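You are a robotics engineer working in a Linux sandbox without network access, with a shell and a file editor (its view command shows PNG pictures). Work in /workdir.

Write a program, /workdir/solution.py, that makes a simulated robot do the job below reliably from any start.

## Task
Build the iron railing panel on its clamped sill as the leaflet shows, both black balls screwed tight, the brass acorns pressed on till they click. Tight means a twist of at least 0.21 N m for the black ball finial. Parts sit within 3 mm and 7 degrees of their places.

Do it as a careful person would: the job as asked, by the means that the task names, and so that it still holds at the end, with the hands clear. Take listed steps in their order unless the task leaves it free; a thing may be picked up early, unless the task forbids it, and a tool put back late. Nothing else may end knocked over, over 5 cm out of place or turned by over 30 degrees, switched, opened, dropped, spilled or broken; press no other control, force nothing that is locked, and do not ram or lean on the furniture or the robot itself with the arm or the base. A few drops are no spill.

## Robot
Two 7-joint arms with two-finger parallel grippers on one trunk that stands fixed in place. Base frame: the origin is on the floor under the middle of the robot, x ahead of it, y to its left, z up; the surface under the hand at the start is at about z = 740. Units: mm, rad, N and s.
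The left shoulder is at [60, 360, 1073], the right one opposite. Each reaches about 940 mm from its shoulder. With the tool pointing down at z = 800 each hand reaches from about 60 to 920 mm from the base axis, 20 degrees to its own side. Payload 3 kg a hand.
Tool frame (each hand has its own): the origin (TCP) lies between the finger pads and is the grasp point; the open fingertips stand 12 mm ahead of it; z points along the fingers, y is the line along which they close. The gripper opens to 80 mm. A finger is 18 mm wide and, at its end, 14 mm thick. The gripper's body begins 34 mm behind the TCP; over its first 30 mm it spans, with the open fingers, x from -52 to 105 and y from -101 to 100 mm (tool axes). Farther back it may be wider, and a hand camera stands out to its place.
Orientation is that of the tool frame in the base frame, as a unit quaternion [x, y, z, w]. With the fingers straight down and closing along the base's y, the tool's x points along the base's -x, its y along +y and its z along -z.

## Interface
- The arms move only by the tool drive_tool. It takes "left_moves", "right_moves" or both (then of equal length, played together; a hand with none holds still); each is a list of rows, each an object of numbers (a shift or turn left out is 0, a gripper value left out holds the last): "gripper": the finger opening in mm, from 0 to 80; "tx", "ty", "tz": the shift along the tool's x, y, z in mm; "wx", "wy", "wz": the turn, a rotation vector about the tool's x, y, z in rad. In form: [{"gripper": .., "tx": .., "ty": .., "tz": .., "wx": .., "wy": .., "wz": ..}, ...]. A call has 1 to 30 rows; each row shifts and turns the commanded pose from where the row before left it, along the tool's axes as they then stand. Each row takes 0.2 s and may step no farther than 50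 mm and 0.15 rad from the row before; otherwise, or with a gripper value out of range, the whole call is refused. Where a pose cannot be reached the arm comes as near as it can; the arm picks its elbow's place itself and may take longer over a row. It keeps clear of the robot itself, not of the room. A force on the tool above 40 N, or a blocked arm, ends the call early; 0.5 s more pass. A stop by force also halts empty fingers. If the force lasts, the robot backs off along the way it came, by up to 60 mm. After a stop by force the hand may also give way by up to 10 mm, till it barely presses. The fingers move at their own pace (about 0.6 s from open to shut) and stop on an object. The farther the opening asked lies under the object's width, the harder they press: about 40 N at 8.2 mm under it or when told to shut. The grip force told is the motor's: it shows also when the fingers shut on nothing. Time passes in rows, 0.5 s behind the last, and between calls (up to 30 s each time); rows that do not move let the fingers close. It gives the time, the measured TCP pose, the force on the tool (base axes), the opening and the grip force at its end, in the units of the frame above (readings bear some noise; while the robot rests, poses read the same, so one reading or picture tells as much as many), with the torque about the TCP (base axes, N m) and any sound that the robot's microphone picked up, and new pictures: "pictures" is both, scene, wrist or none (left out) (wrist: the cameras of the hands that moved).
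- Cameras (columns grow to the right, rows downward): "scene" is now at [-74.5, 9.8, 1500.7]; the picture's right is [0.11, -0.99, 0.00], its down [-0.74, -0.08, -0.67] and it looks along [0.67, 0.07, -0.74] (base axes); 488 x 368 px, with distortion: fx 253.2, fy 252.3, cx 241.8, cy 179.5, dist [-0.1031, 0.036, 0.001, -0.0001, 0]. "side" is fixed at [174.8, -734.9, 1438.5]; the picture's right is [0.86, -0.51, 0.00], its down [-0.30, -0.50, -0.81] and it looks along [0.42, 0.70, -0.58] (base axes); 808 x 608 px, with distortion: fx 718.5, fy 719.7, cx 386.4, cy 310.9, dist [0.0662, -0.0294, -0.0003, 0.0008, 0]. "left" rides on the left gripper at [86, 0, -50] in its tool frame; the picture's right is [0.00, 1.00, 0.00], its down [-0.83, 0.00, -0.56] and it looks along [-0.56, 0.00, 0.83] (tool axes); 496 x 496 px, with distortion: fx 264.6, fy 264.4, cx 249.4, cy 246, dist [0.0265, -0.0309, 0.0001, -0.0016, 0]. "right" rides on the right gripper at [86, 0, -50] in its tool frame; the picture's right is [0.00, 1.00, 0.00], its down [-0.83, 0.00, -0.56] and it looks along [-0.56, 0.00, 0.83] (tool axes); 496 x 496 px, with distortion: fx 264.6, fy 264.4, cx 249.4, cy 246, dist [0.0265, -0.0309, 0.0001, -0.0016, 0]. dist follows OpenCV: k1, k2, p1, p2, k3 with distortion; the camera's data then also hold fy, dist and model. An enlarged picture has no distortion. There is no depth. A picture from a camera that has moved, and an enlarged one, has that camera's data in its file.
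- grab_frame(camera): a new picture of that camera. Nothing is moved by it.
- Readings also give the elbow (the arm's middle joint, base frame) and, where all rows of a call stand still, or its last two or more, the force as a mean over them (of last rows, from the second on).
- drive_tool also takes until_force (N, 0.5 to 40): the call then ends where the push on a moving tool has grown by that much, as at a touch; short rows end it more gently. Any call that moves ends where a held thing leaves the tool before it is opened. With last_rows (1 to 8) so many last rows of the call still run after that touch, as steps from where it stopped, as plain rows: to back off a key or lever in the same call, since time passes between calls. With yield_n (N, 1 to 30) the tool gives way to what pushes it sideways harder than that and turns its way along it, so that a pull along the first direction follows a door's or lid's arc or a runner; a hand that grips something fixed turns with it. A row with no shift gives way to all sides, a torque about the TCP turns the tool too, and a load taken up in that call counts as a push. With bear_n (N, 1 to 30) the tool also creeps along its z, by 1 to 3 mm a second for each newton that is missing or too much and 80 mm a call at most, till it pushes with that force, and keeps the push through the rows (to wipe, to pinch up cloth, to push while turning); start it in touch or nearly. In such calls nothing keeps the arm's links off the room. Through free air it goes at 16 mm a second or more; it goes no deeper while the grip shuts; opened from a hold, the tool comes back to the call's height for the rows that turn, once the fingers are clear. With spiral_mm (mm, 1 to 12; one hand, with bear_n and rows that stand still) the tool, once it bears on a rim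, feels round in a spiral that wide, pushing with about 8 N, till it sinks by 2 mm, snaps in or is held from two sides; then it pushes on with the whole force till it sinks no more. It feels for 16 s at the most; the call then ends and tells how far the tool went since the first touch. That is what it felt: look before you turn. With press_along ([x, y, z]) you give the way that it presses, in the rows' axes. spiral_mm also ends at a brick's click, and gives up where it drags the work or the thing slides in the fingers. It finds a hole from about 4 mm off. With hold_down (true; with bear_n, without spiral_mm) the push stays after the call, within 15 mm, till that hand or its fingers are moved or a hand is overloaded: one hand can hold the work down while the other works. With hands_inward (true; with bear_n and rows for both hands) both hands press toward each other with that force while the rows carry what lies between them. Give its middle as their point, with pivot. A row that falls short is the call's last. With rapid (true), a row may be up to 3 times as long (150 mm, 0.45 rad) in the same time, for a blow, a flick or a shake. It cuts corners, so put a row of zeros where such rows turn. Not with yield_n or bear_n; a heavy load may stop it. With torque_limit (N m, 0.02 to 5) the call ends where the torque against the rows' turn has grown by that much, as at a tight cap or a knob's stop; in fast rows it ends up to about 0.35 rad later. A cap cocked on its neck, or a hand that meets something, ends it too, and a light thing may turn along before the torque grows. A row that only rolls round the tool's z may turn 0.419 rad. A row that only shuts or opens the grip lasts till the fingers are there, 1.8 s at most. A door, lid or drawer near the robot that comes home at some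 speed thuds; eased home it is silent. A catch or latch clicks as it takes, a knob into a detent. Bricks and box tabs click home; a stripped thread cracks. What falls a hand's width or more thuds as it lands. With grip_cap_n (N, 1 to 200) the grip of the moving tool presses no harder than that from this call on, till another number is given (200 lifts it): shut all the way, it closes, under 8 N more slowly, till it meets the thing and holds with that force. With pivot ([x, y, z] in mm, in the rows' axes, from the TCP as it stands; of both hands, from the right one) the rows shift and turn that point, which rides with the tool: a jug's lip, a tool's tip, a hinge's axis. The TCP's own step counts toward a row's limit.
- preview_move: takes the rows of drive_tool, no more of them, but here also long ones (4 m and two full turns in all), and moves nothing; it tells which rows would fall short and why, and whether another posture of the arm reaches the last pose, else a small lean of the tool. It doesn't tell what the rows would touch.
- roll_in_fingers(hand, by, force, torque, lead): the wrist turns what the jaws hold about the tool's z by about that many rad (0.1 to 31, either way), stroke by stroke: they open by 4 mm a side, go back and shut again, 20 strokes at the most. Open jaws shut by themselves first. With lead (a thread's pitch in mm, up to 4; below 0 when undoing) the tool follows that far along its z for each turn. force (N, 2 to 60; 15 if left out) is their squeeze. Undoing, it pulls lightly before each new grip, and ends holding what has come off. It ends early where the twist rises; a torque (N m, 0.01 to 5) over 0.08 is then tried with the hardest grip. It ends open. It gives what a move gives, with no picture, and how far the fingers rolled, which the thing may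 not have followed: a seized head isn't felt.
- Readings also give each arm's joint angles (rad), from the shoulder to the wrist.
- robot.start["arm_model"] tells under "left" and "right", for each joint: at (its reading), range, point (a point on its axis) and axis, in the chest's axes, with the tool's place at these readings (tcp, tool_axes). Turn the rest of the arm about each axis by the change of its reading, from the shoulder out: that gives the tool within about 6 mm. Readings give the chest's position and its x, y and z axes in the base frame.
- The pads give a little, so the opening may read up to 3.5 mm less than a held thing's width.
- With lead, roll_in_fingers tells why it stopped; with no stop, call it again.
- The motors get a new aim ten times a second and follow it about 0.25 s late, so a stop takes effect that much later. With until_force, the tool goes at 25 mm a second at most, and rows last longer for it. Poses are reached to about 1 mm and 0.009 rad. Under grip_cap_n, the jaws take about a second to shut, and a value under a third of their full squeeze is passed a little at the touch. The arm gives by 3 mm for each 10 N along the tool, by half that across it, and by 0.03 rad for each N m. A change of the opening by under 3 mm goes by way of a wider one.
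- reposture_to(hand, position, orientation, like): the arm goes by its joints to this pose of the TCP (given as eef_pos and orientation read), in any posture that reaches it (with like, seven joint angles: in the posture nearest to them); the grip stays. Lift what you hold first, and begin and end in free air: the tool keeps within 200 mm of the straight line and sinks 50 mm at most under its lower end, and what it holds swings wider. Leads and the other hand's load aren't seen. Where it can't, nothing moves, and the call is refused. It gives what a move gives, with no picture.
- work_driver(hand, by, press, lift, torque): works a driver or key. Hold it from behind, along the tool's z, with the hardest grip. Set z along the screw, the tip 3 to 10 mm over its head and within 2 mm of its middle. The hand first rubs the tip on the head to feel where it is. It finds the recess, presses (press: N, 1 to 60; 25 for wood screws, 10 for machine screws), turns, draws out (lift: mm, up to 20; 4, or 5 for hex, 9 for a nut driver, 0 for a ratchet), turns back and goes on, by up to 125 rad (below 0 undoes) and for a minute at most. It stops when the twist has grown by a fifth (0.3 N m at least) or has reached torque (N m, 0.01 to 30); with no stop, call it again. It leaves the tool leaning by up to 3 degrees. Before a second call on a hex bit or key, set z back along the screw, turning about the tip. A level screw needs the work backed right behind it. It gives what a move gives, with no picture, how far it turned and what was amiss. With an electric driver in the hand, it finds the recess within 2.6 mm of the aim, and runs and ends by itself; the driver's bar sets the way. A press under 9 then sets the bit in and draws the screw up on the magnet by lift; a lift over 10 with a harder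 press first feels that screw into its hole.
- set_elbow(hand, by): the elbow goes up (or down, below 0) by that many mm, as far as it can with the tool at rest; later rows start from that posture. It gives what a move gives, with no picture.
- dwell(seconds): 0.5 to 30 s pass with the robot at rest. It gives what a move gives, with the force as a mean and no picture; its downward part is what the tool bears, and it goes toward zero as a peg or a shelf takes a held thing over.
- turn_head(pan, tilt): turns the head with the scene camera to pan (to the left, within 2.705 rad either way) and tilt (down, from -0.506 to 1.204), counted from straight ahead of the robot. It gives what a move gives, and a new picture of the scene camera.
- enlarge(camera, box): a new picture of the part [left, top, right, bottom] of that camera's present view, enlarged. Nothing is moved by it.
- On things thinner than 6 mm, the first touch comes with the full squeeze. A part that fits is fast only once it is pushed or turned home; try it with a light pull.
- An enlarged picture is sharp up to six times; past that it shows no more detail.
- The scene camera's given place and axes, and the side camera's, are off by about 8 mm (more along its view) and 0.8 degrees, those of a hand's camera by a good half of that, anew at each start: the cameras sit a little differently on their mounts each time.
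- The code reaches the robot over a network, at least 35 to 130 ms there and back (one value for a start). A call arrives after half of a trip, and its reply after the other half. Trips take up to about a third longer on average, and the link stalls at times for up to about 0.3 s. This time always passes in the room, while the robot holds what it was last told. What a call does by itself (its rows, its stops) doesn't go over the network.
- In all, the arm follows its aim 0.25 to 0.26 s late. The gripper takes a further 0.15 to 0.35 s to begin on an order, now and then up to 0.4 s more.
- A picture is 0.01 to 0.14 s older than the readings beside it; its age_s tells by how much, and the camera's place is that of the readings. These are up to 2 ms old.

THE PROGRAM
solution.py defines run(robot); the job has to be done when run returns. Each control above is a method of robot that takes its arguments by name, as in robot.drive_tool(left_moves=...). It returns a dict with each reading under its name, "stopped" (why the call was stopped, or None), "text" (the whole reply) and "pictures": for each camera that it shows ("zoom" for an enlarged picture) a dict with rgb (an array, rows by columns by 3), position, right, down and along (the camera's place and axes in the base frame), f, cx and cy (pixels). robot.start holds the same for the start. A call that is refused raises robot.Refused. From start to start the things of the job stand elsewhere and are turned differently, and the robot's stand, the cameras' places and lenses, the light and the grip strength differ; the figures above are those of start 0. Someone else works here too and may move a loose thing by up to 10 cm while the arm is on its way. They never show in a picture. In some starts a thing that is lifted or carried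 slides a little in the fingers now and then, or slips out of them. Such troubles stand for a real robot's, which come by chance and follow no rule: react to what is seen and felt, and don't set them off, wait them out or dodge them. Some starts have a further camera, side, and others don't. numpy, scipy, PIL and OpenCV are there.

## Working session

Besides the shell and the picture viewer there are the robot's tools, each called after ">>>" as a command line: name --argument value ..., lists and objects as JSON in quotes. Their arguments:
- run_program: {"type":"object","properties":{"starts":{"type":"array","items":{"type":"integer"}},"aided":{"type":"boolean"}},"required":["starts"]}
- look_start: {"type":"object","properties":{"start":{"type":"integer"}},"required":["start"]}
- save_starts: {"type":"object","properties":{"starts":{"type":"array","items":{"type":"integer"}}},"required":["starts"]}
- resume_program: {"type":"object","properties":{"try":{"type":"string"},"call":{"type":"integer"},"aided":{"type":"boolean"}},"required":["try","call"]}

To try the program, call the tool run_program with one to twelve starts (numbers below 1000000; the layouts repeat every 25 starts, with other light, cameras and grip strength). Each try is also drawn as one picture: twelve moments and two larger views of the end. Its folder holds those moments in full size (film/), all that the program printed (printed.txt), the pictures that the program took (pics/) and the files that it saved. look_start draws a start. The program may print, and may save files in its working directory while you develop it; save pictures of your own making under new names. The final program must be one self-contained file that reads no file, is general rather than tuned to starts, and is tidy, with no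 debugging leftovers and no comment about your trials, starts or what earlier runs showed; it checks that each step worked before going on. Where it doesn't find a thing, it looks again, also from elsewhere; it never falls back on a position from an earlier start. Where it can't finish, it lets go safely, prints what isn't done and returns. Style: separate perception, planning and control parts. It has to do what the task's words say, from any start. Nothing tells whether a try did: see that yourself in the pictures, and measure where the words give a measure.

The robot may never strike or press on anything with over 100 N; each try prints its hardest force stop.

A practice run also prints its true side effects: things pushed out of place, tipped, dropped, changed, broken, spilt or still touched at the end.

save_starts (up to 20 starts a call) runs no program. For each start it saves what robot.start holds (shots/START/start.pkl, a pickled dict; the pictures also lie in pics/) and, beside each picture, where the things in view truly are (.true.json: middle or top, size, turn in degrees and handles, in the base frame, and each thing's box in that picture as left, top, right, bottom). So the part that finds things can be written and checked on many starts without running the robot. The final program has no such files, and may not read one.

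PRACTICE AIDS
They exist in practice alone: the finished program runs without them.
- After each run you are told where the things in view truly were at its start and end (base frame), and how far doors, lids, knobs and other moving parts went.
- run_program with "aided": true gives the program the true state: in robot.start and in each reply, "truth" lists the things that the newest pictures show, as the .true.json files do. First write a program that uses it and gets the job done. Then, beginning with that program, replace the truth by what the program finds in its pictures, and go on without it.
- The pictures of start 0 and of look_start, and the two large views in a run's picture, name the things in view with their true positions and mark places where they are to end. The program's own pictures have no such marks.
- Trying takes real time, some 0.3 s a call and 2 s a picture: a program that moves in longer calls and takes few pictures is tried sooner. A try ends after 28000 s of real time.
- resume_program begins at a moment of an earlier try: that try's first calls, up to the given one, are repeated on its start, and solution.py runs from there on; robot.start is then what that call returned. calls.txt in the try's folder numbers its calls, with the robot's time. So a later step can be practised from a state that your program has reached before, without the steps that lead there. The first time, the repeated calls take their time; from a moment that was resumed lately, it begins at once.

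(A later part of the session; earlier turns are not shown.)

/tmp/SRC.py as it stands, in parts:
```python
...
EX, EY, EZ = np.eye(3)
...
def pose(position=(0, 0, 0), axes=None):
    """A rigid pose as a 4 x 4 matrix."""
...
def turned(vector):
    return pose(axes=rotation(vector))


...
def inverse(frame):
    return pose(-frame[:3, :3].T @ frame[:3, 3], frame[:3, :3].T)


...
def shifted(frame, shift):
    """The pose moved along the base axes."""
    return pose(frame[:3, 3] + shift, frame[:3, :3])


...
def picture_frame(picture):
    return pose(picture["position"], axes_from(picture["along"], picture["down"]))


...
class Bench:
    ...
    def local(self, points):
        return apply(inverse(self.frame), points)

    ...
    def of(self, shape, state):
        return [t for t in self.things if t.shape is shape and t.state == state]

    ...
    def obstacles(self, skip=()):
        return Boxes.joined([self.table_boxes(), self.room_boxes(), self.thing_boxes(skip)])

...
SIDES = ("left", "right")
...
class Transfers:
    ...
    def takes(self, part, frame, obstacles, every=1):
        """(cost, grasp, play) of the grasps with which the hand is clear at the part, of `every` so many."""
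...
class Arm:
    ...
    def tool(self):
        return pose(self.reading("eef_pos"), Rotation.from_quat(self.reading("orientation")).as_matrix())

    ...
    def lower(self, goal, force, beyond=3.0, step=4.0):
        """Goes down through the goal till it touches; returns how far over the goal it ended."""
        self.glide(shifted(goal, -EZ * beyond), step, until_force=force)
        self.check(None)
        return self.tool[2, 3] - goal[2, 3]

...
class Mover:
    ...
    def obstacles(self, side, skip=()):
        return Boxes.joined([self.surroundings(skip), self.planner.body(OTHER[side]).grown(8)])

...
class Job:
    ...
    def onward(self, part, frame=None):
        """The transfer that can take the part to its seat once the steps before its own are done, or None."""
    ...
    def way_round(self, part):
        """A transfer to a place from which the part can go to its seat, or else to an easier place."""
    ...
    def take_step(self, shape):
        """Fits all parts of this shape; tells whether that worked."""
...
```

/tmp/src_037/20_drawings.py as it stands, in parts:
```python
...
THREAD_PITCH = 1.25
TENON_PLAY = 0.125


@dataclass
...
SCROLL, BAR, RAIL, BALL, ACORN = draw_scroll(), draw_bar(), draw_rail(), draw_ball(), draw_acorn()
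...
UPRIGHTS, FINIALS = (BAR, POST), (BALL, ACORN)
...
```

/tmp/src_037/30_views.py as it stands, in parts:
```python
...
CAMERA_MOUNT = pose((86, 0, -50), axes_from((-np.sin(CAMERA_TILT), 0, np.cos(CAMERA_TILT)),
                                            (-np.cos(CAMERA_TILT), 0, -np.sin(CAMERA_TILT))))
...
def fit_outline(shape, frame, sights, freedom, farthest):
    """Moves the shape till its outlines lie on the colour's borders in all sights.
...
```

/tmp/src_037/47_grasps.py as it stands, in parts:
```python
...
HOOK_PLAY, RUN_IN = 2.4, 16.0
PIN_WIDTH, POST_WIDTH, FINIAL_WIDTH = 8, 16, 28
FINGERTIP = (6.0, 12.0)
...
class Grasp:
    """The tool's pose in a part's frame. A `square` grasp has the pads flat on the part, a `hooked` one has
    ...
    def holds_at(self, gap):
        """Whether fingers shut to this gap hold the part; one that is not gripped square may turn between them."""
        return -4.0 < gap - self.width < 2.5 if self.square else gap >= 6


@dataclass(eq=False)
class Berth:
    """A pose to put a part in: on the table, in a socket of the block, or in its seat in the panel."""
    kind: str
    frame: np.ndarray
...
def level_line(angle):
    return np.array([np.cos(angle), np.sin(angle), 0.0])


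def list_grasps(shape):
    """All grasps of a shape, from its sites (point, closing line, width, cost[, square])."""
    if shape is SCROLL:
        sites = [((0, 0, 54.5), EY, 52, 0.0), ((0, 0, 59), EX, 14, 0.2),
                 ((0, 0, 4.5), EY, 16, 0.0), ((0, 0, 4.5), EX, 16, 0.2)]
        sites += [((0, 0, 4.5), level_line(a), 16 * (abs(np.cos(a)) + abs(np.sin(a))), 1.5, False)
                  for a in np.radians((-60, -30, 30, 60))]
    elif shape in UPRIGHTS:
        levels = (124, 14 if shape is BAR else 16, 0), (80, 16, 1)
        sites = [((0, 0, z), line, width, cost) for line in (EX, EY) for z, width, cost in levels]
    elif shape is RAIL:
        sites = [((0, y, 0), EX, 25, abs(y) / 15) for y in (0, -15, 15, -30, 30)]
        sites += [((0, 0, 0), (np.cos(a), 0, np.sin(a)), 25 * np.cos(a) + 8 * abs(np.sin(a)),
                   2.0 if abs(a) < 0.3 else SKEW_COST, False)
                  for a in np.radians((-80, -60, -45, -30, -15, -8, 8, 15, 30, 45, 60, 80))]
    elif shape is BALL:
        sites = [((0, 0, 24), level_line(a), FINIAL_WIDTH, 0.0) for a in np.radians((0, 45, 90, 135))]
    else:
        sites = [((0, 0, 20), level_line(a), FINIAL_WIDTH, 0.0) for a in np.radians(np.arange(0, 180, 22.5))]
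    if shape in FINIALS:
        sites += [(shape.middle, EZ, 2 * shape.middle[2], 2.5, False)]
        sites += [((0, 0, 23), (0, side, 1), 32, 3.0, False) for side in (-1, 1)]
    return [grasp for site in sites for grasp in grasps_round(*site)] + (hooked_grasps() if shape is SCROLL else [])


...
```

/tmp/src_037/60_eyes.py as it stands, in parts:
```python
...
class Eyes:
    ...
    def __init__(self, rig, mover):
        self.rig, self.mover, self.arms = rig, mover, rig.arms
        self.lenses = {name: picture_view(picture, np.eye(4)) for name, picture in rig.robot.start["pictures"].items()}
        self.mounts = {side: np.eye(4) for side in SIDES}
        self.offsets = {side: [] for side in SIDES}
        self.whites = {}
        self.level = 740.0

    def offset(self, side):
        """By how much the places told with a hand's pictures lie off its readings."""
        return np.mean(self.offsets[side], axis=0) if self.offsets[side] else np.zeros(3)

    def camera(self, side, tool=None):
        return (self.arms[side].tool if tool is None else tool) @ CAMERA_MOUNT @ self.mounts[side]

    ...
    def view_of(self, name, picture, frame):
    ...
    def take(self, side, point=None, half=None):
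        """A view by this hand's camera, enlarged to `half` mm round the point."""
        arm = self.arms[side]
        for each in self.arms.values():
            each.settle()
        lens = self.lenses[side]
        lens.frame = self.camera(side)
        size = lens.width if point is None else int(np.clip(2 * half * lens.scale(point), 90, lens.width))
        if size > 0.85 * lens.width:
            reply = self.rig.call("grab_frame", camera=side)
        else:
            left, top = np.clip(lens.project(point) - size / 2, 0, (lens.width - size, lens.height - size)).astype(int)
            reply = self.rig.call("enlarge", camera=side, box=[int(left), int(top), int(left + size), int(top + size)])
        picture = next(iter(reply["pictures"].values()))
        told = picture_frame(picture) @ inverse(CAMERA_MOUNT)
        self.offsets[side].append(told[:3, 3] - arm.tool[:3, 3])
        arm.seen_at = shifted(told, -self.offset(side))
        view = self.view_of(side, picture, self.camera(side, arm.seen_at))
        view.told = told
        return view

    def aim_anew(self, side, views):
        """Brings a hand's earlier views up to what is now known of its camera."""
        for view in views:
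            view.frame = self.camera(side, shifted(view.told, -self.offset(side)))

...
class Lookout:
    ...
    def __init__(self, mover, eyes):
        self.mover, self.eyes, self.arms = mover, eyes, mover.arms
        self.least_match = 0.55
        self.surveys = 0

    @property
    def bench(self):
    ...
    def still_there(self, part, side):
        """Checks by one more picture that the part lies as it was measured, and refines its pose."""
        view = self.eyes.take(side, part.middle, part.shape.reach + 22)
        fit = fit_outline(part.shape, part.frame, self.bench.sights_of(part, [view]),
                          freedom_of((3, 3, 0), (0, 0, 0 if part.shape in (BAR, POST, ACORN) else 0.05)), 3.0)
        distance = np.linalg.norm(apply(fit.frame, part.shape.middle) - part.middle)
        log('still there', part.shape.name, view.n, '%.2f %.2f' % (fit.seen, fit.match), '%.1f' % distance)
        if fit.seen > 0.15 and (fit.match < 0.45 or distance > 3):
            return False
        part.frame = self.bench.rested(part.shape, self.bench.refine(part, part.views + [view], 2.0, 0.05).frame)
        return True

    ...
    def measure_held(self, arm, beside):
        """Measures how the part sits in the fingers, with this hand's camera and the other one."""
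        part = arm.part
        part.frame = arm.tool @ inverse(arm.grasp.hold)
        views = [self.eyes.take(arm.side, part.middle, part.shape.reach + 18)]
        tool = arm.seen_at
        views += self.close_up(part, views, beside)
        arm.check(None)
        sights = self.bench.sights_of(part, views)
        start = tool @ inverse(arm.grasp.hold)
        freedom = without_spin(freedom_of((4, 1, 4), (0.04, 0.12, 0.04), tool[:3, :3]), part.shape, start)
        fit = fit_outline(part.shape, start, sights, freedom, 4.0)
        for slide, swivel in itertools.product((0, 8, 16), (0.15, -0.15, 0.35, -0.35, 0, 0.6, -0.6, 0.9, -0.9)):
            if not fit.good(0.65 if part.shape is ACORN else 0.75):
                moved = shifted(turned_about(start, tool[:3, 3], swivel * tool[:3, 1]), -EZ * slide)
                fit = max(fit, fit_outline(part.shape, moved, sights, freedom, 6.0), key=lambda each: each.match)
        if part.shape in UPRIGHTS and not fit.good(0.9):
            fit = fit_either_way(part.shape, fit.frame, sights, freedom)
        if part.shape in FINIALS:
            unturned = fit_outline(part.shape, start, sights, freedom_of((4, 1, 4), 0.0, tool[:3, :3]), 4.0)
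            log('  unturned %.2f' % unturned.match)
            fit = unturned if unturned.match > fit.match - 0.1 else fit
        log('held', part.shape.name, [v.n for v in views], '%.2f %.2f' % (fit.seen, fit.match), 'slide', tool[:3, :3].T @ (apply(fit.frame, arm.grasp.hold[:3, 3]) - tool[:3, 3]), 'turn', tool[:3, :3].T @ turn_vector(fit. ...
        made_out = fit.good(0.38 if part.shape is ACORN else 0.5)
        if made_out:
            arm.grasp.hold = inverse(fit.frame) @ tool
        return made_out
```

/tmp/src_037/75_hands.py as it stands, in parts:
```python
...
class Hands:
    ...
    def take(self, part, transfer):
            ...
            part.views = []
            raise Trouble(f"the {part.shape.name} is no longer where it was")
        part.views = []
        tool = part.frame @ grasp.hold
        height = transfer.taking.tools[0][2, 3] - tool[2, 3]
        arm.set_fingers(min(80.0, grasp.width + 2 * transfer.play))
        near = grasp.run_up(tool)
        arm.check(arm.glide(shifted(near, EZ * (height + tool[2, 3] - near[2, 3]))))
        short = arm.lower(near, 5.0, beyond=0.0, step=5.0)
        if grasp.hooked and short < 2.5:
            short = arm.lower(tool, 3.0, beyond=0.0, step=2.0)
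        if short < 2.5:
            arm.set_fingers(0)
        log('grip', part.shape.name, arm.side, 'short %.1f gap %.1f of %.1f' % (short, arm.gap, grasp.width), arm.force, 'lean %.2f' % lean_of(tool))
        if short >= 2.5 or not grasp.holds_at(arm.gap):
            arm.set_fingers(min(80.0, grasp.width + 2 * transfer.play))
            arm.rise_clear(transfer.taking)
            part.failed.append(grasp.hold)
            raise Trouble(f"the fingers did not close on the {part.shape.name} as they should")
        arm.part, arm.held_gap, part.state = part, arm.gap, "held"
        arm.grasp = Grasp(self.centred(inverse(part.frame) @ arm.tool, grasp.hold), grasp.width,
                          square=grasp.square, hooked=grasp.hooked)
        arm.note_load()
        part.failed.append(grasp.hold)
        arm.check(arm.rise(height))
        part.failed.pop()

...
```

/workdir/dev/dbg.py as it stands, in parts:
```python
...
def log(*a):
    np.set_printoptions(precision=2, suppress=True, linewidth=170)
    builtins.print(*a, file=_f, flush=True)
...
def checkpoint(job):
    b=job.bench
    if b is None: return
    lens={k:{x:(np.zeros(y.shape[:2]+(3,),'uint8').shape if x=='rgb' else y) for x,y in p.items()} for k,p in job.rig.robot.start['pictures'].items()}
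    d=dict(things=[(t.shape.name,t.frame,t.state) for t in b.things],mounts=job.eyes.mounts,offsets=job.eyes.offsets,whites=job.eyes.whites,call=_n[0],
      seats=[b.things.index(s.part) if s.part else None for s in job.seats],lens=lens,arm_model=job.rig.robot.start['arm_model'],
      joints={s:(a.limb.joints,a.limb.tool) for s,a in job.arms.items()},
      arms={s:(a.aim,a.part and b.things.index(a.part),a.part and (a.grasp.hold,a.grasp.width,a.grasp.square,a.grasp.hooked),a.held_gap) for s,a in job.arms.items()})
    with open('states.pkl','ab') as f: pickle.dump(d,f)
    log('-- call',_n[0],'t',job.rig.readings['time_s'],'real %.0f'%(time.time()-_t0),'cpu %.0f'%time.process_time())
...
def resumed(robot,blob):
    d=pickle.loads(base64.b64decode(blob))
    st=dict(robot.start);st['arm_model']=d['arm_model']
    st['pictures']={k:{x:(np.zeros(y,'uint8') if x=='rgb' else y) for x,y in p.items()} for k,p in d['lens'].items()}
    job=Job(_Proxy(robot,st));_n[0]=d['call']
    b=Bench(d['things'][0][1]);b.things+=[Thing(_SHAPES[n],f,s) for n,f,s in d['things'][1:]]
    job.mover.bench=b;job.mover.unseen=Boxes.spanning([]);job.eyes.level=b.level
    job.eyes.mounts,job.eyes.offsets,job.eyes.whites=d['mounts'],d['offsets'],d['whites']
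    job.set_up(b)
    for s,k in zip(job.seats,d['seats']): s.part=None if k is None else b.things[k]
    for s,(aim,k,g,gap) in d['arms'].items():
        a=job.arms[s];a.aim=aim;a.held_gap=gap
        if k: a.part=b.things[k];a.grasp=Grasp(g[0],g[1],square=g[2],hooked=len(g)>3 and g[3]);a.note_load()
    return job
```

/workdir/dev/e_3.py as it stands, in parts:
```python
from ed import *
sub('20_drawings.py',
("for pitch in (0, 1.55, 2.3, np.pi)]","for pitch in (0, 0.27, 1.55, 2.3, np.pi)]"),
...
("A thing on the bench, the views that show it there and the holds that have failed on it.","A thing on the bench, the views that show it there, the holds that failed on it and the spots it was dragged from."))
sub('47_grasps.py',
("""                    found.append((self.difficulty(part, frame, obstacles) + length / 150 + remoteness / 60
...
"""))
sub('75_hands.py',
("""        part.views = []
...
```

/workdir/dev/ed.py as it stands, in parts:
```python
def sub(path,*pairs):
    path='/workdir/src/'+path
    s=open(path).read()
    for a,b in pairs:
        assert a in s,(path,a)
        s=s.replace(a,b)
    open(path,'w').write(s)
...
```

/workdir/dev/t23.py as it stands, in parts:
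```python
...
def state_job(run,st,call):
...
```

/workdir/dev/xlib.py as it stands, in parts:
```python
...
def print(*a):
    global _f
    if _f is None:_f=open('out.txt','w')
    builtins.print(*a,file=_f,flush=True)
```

```bash
cd /workdir/dev; cat ed.py; cat build.sh; cat e6.py; python3 - <<'EOF'
from ed import *
sub('60_eyes.py',
('''        self.offsets = {side: [] for side in SIDES}
''',''),
('''    def offset(self, side):
        """By how much the places told with a hand's pictures lie off its readings."""
        return np.mean(self.offsets[side], axis=0) if self.offsets[side] else np.zeros(3)

''',''),
('''        told = picture_frame(picture) @ inverse(CAMERA_MOUNT)
        self.offsets[side].append(told[:3, 3] - arm.tool[:3, 3])
        arm.seen_at = shifted(told, -self.offset(side))
        view = self.view_of(side, picture, self.camera(side, arm.seen_at))
        view.told = told
        return view
''','''        arm.seen_at = pose(arm.tool[:3, 3], picture_frame(picture)[:3, :3] @ CAMERA_MOUNT[:3, :3].T)
        view = self.view_of(side, picture, self.camera(side, arm.seen_at))
        view.tool = arm.seen_at
        return view
'''),
('''self.camera(side, shifted(view.told, -self.offset(side)))''','''self.camera(side, view.tool)'''),
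('''        self.surveys = 0

''','''        self.surveys = self.alarms = 0

'''),
('''        """Checks by one more picture that the part lies as it was measured, and refines its pose."""
''','''        """Checks by one more picture that the part lies as it was measured, and refines its pose.

        With each alarm in a row it takes more to raise the next, as the close views then outweigh this one."""
'''),
('''        if fit.seen > 0.15 and (fit.match < 0.45 or distance > 3):
            return False
''','''        leeway = (5 if part.shape is RAIL else 3) + self.alarms
        if fit.seen > 0.15 and (fit.match < 0.45 - 0.08 * self.alarms or distance > leeway):
            self.alarms += 1
            return False
        self.alarms = 0
'''),
('''        if part.shape in FINIALS:
            unturned =''','''        if part.shape is BAR and arm.grasp.width > BAR_WIDTH:
            fit = likeliest_spin(fit.frame, sights, freedom)
        if part.shape in FINIALS:
            unturned ='''))
sub('20_drawings.py',('''TENON_PLAY = 0.125
''','''TENON_PLAY = 0.125
BAR_ROLL = 0.29  # how far a lying bar rolls on its twisted middle before a corner stops it
'''))
sub('47_grasps.py',
('PIN_WIDTH, POST_WIDTH, FINIAL_WIDTH = 8, 16, 28','PIN_WIDTH, BAR_WIDTH, POST_WIDTH, FINIAL_WIDTH = 8, 14, 16, 28'),
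('''        levels = (124, 14 if shape is BAR else 16, 0), (80, 16, 1)
        sites = [((0, 0, z), line, width, cost) for line in (EX, EY) for z, width, cost in levels]
''','''        levels = (124, BAR_WIDTH if shape is BAR else POST_WIDTH, 0), (80, 16, 1)
        sites = [((0, 0, z), line, width, cost) for line in (EX, EY) for z, width, cost in levels]
        sites += [((0, 0, z), level_line(face + roll), 16.5, cost + 1.5) for z, _, cost in levels
                  for face in (0, np.pi / 2) for roll in (-BAR_ROLL, BAR_ROLL) if shape is BAR]
'''))
sub('75_hands.py',
('''        short = arm.lower(near, 5.0, beyond=0.0, step=5.0)
        if grasp.hooked and short < 2.5:
            short = arm.lower(tool, 3.0, beyond=0.0, step=2.0)
''','''        above = near if grasp.hooked else shifted(tool, EZ * 4)
        short = arm.lower(above, 5.0, beyond=0.0, step=5.0)
        if short < 2.5:
            short = arm.lower(tool, 3.0 if grasp.hooked else 5.0, beyond=0.0, step=2.0 if grasp.hooked else 1.0)
'''))
EOF
sed -n 287,320p ../src/30_views.py; grep -n "told" ../src/*.py
```

```text
def sub(path,*pairs):
    path='/workdir/src/'+path
    s=open(path).read()
    for a,b in pairs:
        assert a in s,(path,a)
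        s=s.replace(a,b)
    open(path,'w').write(s)
def cut(path,a,b,new):
    path='/workdir/src/'+path
    s=open(path).read();i=s.index(a);j=s.index(b,i) if b else len(s)
    open(path,'w').write(s[:i]+new+s[j:])
#!/bin/bash
# usage: build.sh [extra dev files]  -> solution.py (development build)
cd /workdir
{ for f in src/[0-9]*.py; do cat $f; printf '\n\n'; done; cat dev/dbg.py; for f in "$@"; do cat dev/$f; done; } > solution.py
python3 -m py_compile solution.py && rm -rf __pycache__
_run=run
def run(robot):
    try: _run(robot)
    except Exception: log(traceback.format_exc())
    log('time',time.time()-_t0,time.process_time())
def without_spin(freedom, shape, frame):
    """The same steps less the turn about the part's long axis, of which its outline tells little."""
    if shape is SCROLL:
        return freedom
    axis = frame[:3, 1 if shape is RAIL else 2]
    return np.vstack([freedom[:3], freedom[3:] - np.outer(axis, axis @ freedom[3:])])


def fit_either_way(shape, frame, sights, freedom):
    """The fit of a bar or post that may lie end for end, or slid along its length, from this pose."""
    flips = (np.eye(4), pose(EZ * SHOULDER, rotation(EX * np.pi)))
    fits = [fit_outline(shape, frame @ pose(EZ * slide) @ flip, sights, freedom, 5.0)
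            for flip in flips for slide in (0, -8, 8, -16, 16, -24, 24)]
    return max(fits, key=lambda fit: fit.match + judge(POST_ENDS if shape is POST else shape, fit.frame, sights).match)


def fit_along(fit, sights):
    """The rail's fit, or a clearly better one slid along its length."""
    freedom = without_spin(freedom_of(4.0, 0.05), RAIL, fit.frame)
    best = max((fit_outline(RAIL, fit.frame @ pose(EY * slide), sights, freedom, 4.0) for slide in range(-28, 29, 7)),
               key=lambda each: each.match)
    return best if best.match > fit.match + 0.02 and best.seen > 0.8 * fit.seen else fit


def match_templates(shape, poses, flats, pixel, half):
    """The best (score, pose) of these poses when shifted by up to `half` mm along flattened sights."""
    best = (-1.0, None)
    masked, rim = (0.0, 60 / pixel) if shape is LEAFLET else (-0.5, max(1.5, 2.0 / pixel))
    evidence = [np.where(flat.open, flat.evidence(shape.colour), masked).astype(np.float32) for flat in flats]
    anchor = apply(poses[0], shape.middle)
    for frame in poses:
        score = 0
        for flat, signs in zip(flats, evidence):
            template, corner = template_of(flat.view, shape, frame, rim)
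../src/10_geometry.py:135:        """For each box a lower bound of its distance to the other set, told up to `most`."""
../src/30_views.py:27:    `told` is the tool pose that came with a hand's picture."""
../src/30_views.py:35:        self.told = None
../src/80_job.py:238:        """Takes a step with both hands empty and in free air; whatever goes wrong in it is told and counted."""
```

```bash
cd /workdir/dev; sed -n 20,37p ../src/30_views.py; python3 - <<'EOF'
from ed import *
sub('30_views.py',
('''`told` is the tool pose that came with a hand's picture."""''','''`tool` is the pose of the hand that took the picture."""'''),
('self.told = None','self.tool = None'),
('''def fit_along(fit, sights):''','''def likeliest_spin(frame, sights, freedom):
    """The fit of a bar that may stand turned about its length from this pose."""
    fits = {spin: fit_outline(BAR, frame @ turned(EZ * spin), sights, freedom, 3.0)
            for spin in BAR_ROLL * np.array([0, -0.5, 0.5, -1, 1])}
    return fits[max(fits, key=lambda spin: fits[spin].match - 0.2 * abs(spin))]


def fit_along(fit, sights):'''))
sub('75_hands.py',('''        if short < 2.5:
            short = arm.lower(tool, 3.0 if''','''        log('  above %.1f' % short)
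        if short < 2.5:
            short = arm.lower(tool, 3.0 if'''))
s=open('dbg.py').read()
s=s.replace("offsets=job.eyes.offsets,","").replace("job.eyes.mounts,job.eyes.offsets,job.eyes.whites=d['mounts'],d['offsets'],d['whites']","job.eyes.mounts,job.eyes.whites=d['mounts'],d['whites']")
open('dbg.py','w').write(s)
EOF
cat > t67.py <<'EOF'
from t23 import *
for call in (453,487,526,740,798,909):
    job=state_job(37,157,call);b=job.bench
    p=b.of(BAR,'loose')[0];f=p.frame
    t0=time.time();n=len(job.transfers.takes(p,f,b.obstacles([p])))
    t=job.onward(p) or job.way_round(p)
    print(call,b.local(p.middle),f[2,:3],n,t and (t.berth.kind,t.grasp.width,t.cost,t.grasp.cost,t.grasp.hold[2,3]),time.time()-t0)
job=state_job(37,157,257);b=job.bench
for p in b.of(BAR,'loose'):
    t0=time.time();t=job.onward(p);print(t.berth.kind,t.grasp.width,t.cost,time.time()-t0)
EOF
python3 t67.py
```

```text
        return np.minimum((g - 0.915 * r) / 0.035, (0.95 - b + 4 * np.maximum(0, 1.12 * g - b)) / 0.1)
    return np.maximum(1.17 * r - b, 0.6 - r) / 0.12


class View:
    """A picture with its camera. `image` is scaled so that the bare table is (1, 1, 1);
    `robot` holds the robot's boxes at that moment: all of them, and the dark ones.
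    `told` is the tool pose that came with a hand's picture."""

    def __init__(self, image, frame, lens, distortion=(0, 0, 0, 0, 0), valid=None, robot=None):
        self.image, self.frame, self.robot = image, frame, robot
        self.lens = np.array(lens, float)
        self.distortion = np.array(distortion, float)
        self.height, self.width = image.shape[:2]
        self.valid = np.ones((self.height, self.width), bool) if valid is None else valid
        self.told = None
        self._tones = {}

453 [102.4  145.01   8.44] [-0.96 -0.27  0.  ] 41 ('seat', 16.5, np.float64(6.293053316029295), 1.7, np.float64(126.19996188337143)) 0.7442648410797119
487 [116.41 281.06   8.45] [-0.96 -0.3   0.  ] 32 ('seat', 16.5, np.float64(8.332392179413278), 2.75, np.float64(84.0)) 0.3010556697845459
526 [115.6  284.61   8.49] [-0.96 -0.29 -0.  ] 41 ('seat', 16.5, np.float64(8.405564643223885), 2.75, np.float64(84.0)) 0.39638400077819824
740 [151.95 506.73   8.86] [-0.96  0.27  0.  ] 80 ('seat', 16.5, np.float64(4.628971803716795), 1.7, np.float64(126.19996188337143)) 0.6145262718200684
798 [ 75.42 535.46   8.41] [-0.96  0.28  0.  ] 82 ('seat', 16.5, np.float64(5.224143562777125), 1.7, np.float64(126.19996188337143)) 0.5752201080322266
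909 [-92.92 537.57   8.48] [-0.95  0.3  -0.  ] 77 ('seat', 16.5, np.float64(6.289670079872307), 1.75, np.float64(124.53589838486225)) 0.5693359375
seat 14 0.38843548758928964 0.7448909282684326
seat 14 0.40830021405679107 0.6140997409820557
seat 14 0.44249784744438697 0.624004602432251
```

```bash
cd /workdir/dev; ls; grep -l resumed *.py *.sh; for f in $(grep -l "resumed" *.py *.sh | grep -v dbg); do echo "== $f"; cut -c1-200 $f | head -30; done
```

```text
_res.py
b1.py
b2.py
b3.py
b4.py
ba.py
build.sh
cal11left.npy
cal11right.npy
cal4.npy
cam.py
chk.py
dbg.py
e1.py
e2.py
e3.py
e4.py
e5.py
e6.py
e7.py
e_1.py
e_2.py
e_3.py
ed.py
final.py
final_037.py
mc.py
mc2.py
mont.py
off.py
res.py
t1.py
t10.py
t11.py
t12.py
t13.py
t14.py
t15.py
t16.py
t17.py
t18.py
t19.py
t2.py
t20.py
t21.py
t22.py
t23.py
t24.py
t25.py
t26.py
t27.py
t28.py
t29.py
t3.py
t30.py
t31.py
t32.py
t33.py
t34.py
t35.py
t36.py
t37.py
t38.py
t39.py
t4.py
t40.py
t41.py
t42.py
t43.py
t44.py
t45.py
t46.py
t47.py
t48.py
t49.py
t5.py
t50.py
t51.py
t52.py
t53.py
t54.py
t55.py
t56.py
t57.py
t58.py
t6.py
t60.py
t61.py
t62.py
t63.py
t64.py
t65.py
t66.py
t67.py
t7.py
t8.py
t9.py
tr.py
x1lib.py
xlib.py
_res.py
dbg.py
res.py
== _res.py
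BLOBS=[([330.0, 345.0, 1130.0, 567.1644257393873, -143.99179136748378, 867.1609411195003], b'gASVsTUAAAAAAAB9lCiMBnRoaW5nc5RdlCiMBHNpbGyUjBZudW1weS5fY29yZS5tdWx0aWFycmF5lIwMX3JlY29uc3RydWN0lJOUjAVudW1
def body(job):
    shape=SCROLL if job.open_berths(SCROLL) else RAIL
    for _ in range(4):
        if job.open_berths(shape): job.attempt(job.advance,shape)

def run(robot):
    here=np.r_[robot.start['left_eef_pos'],robot.start['right_eef_pos']]
    try: body(resumed(robot,min(BLOBS,key=lambda b:np.abs(here-b[0]).sum())[1]))
    except Exception: log(traceback.format_exc())
    log('time',time.time()-_t0,time.process_time())
== res.py
# usage: res.py RUN:START:CALL ... [body-file]  -> solution.py that resumes from those checkpoints
import sys,pickle,base64,subprocess
blobs=[];body='def body(job):\n    job.build()\n'
for a in sys.argv[1:]:
    if ':' not in a: body=open('/workdir/dev/'+a).read();continue
    run,st,call=map(int,a.split(':'))
    with open('/workdir/runs/%03d_start%d/states.pkl'%(run,st),'rb') as f:
        while True:
            d=pickle.load(f)
            if d['call']==call: break
    blobs.append(([float(x) for s in ('left','right') for x in d['arms'][s][0][:3,3]],base64.b64encode(pickle.dumps(d))))
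open('/workdir/dev/_res.py','w').write('BLOBS=%r\n'%blobs+body+'''
def run(robot):
    here=np.r_[robot.start['left_eef_pos'],robot.start['right_eef_pos']]
    try: body(resumed(robot,min(BLOBS,key=lambda b:np.abs(here-b[0]).sum())[1]))
    except Exception: log(traceback.format_exc())
    log('time',time.time()-_t0,time.process_time())
''')
subprocess.run(['/workdir/dev/build.sh','_res.py'])
```

```bash
cd /workdir/dev; cat > b5.py <<'EOF'
def body(job):
    job.take_step(BAR)
EOF
python3 res.py 37:157:445 b5.py; sed -n 440,447p ../runs/037_start157/calls.txt | cut -c1-200
```

```text
440 698.6 s enlarge
441 701.7 s reposture_to
442 704.1 s reposture_to
443 706.5 s reposture_to
444 707.6 s dwell
445 707.7 s enlarge
446 713.0 s reposture_to
447 716.2 s reposture_to
```

>>> resume_program --try "037_start157" --call 445

```text
start 157: the program ran to its end; ended at 945 s after 138 calls; force stops 0; side effects: none; picture: runs/039_start157/film.png
truly, at the start (base frame, mm): twisted bar middle [605.0, 365.0, 835.0], turned -90.0 degrees; twisted bar middle [605.0, 305.0, 835.0], turned -90.0 degrees; twisted bar middle [605.0, 245.0, 835.0], turned -90.0 degrees; plain end post middle [505.0, 335.0, 834.0], turned -90.0 degrees; plain end post middle [505.0, 275.0, 834.0], turned -90.0 degrees; heart scroll middle [551.0, -527.0, 748.0], turned -55.0 degrees; heart scroll middle [389.0, -412.0, 748.0], turned 131.0 degrees; heart scroll middle [699.0, -193.0, 748.0], turned -151.0 degrees; heart scroll middle [506.0, -129.0, 750.0], turned 141.0 degrees; punched top rail middle [425.0, -30.0, 756.0], turned -90.0 degrees; black ball finial middle [660.0, 351.0, 759.0], turned -38.0 degrees; black ball finial middle [482.0, 134.0, 759.0],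 turned -38.0 degrees; brass acorn finial middle [615.0, -100.0, 761.0], turned 113.0 degrees; brass acorn finial middle [492.0, -27.0, 761.0], turned -125.0 degrees; brass acorn finial middle [731.0, -427.0, 761.0], turned -128.0 degrees; leaflet middle [886.0, 33.0, 873.0], turned -82.0 degrees
truly, at the end (base frame, mm): twisted bar middle [565.0, -30.0, 836.0], turned -90.0 degrees; twisted bar middle [565.0, -105.0, 836.0], turned -90.0 degrees; twisted bar middle [565.0, 45.0, 836.0], turned 90.0 degrees; plain end post middle [505.0, 335.0, 834.0], turned -90.0 degrees; plain end post middle [505.0, 275.0, 834.0], turned -90.0 degrees; heart scroll middle [565.0, 83.0, 793.0], turned 90.0 degrees; heart scroll middle [565.0, 7.0, 793.0], turned -90.0 degrees; heart scroll middle [565.0, -143.0, 793.0], turned -90.0 degrees; heart scroll middle [565.0, -68.0, 793.0], turned -90.0 degrees; punched top rail middle [425.0, -30.0, 756.0], turned -90.0 degrees; black ball finial middle [660.0, 351.0, 759.0], turned -38.0 degrees; black ball finial middle [482.0, 134.0, 759.0], turned -38.0 degrees; brass acorn finial middle [615.0, -100.0, 761.0], turned 113.0 degrees; brass acorn finial middle [492.0, -27.0, 761.0], turned -125.0 degrees; brass acorn finial middle [731.0, -427.0, 761.0], turned -128.0 degrees; leaflet middle [886.0, 33.0, 873.0], turned -82.0 degrees
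Setback: the bar did not go into its hole.
```

```bash
cd /workdir; cat runs/039_start157/out.txt | cut -c1-200
```

```text
-- call 445 t 707.7 real 405 cpu 5
inspect bar [0, 1] 1.00 0.80 [100.17  98.22   8.3 ] (0.17993938708586868, 0.01646220421700677)
transfer bar [100.17  98.22   8.3 ] -> seat [ 0.  75.  28.8] right width 16.5 cost 7.10 leans 0.26 1.31
still there bar 2 1.00 0.89 0.6
  above 0.4
grip bar right short -0.2 gap 13.8 of 16.5 [-0.3 -0.8  0.8] lean 0.26
held bar [3, 4] 0.29 0.92 slide [-0.41  0.39  0.18] turn [-1.86 -3.5  -7.07]
insert bar [ 0.  75.  28.8] short 19.3 [ 0.6 -0.4  0.7] lean 1.32
held bar [5, 6] 0.29 0.94 slide [ 1.04  1.05 -0.81] turn [141.41  -3.44 -32.3 ]
held bar [7, 8] 0.31 0.92 slide [-0.17 -0.02  0.22] turn [0.38 0.68 1.49]
insert bar [ 0.  75.  28.8] short 19.7 [ 0.5 -0.9 -0.1] lean 1.32
held bar [9, 10] 0.32 0.96 slide [-0.2   0.09  0.1 ] turn [ -0.85 -17.07  -3.15]
insert bar [ 0.  75.  28.8] short 19.4 [ 0.4 -0.5 -0.2] lean 1.33
TROUBLE the bar did not go into its hole 517 
-- call 517 t 840.8 real 514 cpu 10
held bar [11, 12] 0.49 0.85 slide [-4.68  1.44  3.72] turn [141.04 -48.94 -32.48]
held bar [13, 14] 0.44 0.73 slide [ 4.35 -0.28 -3.94] turn [ 0.93 42.06  3.71]
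held bar [15, 16] 0.46 0.78 slide [-0.94  0.07  0.71] turn [-0.3  -8.67 -1.16]
insert bar [ -18.98 -377.74   28.  ] short -0.8 [-0.5  0.4  2.8] lean 1.35
-- call 542 t 875.7 real 550 cpu 14
inspect bar [17, 18] 0.92 0.91 [ -19.28 -376.87   94.47] (1.0655183054261308, 0.0)
transfer bar [ -19.28 -376.87   94.47] -> seat [ 0.  75.  28.8] right width 14 cost 0.42 leans 0.00 0.00
still there bar 19 1.00 0.98 0.3
  above -1.7
grip bar right short -1.2 gap 13.9 of 14.0 [-0.5 -0.8  0.9] lean 0.00
held bar [20, 21] 0.44 0.95 slide [-0.39  0.07 -0.82] turn [4.17 5.27 0.01]
insert bar [ 0.  75.  28.8] short 0.2 [ 0.4 -1.4  3.7] lean 0.01
seated? bar [22, 23] 0.41 0.97 [-0.23  0.71 -0.65] lean 0.004
-- call 583 t 944.7 real 594 cpu 16
time 593.7530198097229 15.682636609
```

```bash
cd /workdir/dev; python3 - <<'EOF'
from ed import *
sub('47_grasps.py',('''        return -4.0 < gap - self.width < 2.5 if self.square else gap >= 6
''','''        return -4.0 < gap - self.width < 2.5 if self.square else gap >= 6

    def on_flats(self):
        """This grasp of a bar once the pads have turned its flat faces to them."""
        askew = (np.arctan2(self.hold[1, 1], self.hold[0, 1]) + np.pi / 4) % (np.pi / 2) - np.pi / 4
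        return Grasp(turned(-EZ * askew) @ self.hold, BAR_WIDTH)
'''))
sub('75_hands.py',('''                          square=grasp.square, hooked=grasp.hooked)
''','''                          square=grasp.square, hooked=grasp.hooked)
        if part.shape is BAR and arm.gap < BAR_WIDTH + 1:
            arm.grasp = arm.grasp.on_flats()
'''))
EOF
python3 res.py 37:157:445 b5.py
```

```text
(no output)
```

>>> resume_program --try "037_start157" --call 445

```text
start 157: the program ran to its end; ended at 798 s after 50 calls; force stops 0; side effects: none; picture: runs/040_start157/film.png
truly, at the start (base frame, mm): twisted bar middle [605.0, 365.0, 835.0], turned -90.0 degrees; twisted bar middle [605.0, 305.0, 835.0], turned -90.0 degrees; twisted bar middle [605.0, 245.0, 835.0], turned -90.0 degrees; plain end post middle [505.0, 335.0, 834.0], turned -90.0 degrees; plain end post middle [505.0, 275.0, 834.0], turned -90.0 degrees; heart scroll middle [551.0, -527.0, 748.0], turned -55.0 degrees; heart scroll middle [389.0, -412.0, 748.0], turned 131.0 degrees; heart scroll middle [699.0, -193.0, 748.0], turned -151.0 degrees; heart scroll middle [506.0, -129.0, 750.0], turned 141.0 degrees; punched top rail middle [425.0, -30.0, 756.0], turned -90.0 degrees; black ball finial middle [660.0, 351.0, 759.0], turned -38.0 degrees; black ball finial middle [482.0, 134.0, 759.0], turned -38.0 degrees; brass acorn finial middle [615.0, -100.0, 761.0], turned 113.0 degrees; brass acorn finial middle [492.0, -27.0, 761.0], turned -125.0 degrees; brass acorn finial middle [731.0, -427.0, 761.0], turned -128.0 degrees; leaflet middle [886.0, 33.0, 873.0], turned -82.0 degrees
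truly, at the end (base frame, mm): twisted bar middle [565.0, -30.0, 836.0], turned -90.0 degrees; twisted bar middle [565.0, -105.0, 836.0], turned -90.0 degrees; twisted bar middle [565.0, 45.0, 836.0], turned -90.0 degrees; plain end post middle [505.0, 335.0, 834.0], turned -90.0 degrees; plain end post middle [505.0, 275.0, 834.0], turned -90.0 degrees; heart scroll middle [565.0, 83.0, 793.0], turned 90.0 degrees; heart scroll middle [565.0, 7.0, 793.0], turned -90.0 degrees; heart scroll middle [565.0, -143.0, 793.0], turned -90.0 degrees; heart scroll middle [565.0, -68.0, 793.0], turned -90.0 degrees; punched top rail middle [425.0, -30.0, 756.0], turned -90.0 degrees; black ball finial middle [660.0, 351.0, 759.0], turned -38.0 degrees; black ball finial middle [482.0, 134.0, 759.0], turned -38.0 degrees; brass acorn finial middle [615.0, -100.0, 761.0], turned 113.0 degrees; brass acorn finial middle [492.0, -27.0, 761.0], turned -125.0 degrees; brass acorn finial middle [731.0, -427.0, 761.0], turned -128.0 degrees; leaflet middle [886.0, 33.0, 873.0], turned -82.0 degrees
```

```bash
cd /workdir; cat runs/040_start157/out.txt | cut -c1-200; dev/build.sh e6.py; rm -rf /tmp/src_041; cp -r src /tmp/src_041; df -h /workdir | tail -1
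```

```text
-- call 445 t 707.7 real 5 cpu 5
inspect bar [0, 1, 2] 1.00 0.77 [100.15  98.37   8.38] (0.1620051430936389, 0.00929683392248589)
transfer bar [100.15  98.37   8.38] -> seat [ 0.  75.  28.8] right width 16.5 cost 7.05 leans 0.26 1.31
still there bar 3 1.00 0.85 0.6
  above -0.1
grip bar right short -0.1 gap 14.1 of 16.5 [-1.1  0.1 -0.1] lean 0.26
held bar [4, 5] 0.33 0.96 slide [ 0.35  0.23 -0.55] turn [-0.65  1.89 -2.4 ]
insert bar [ 0.  75.  28.8] short 0.5 [-0.5 -0.4 -0.3] lean 1.31
seated? bar [6, 7] 0.69 0.98 [ 0.83  0.43 -0.49] lean 0.003
-- call 495 t 798.2 real 73 cpu 9
time 72.88041639328003 8.81078385
/dev/vda        252G  7.5G   74G  10% /
```

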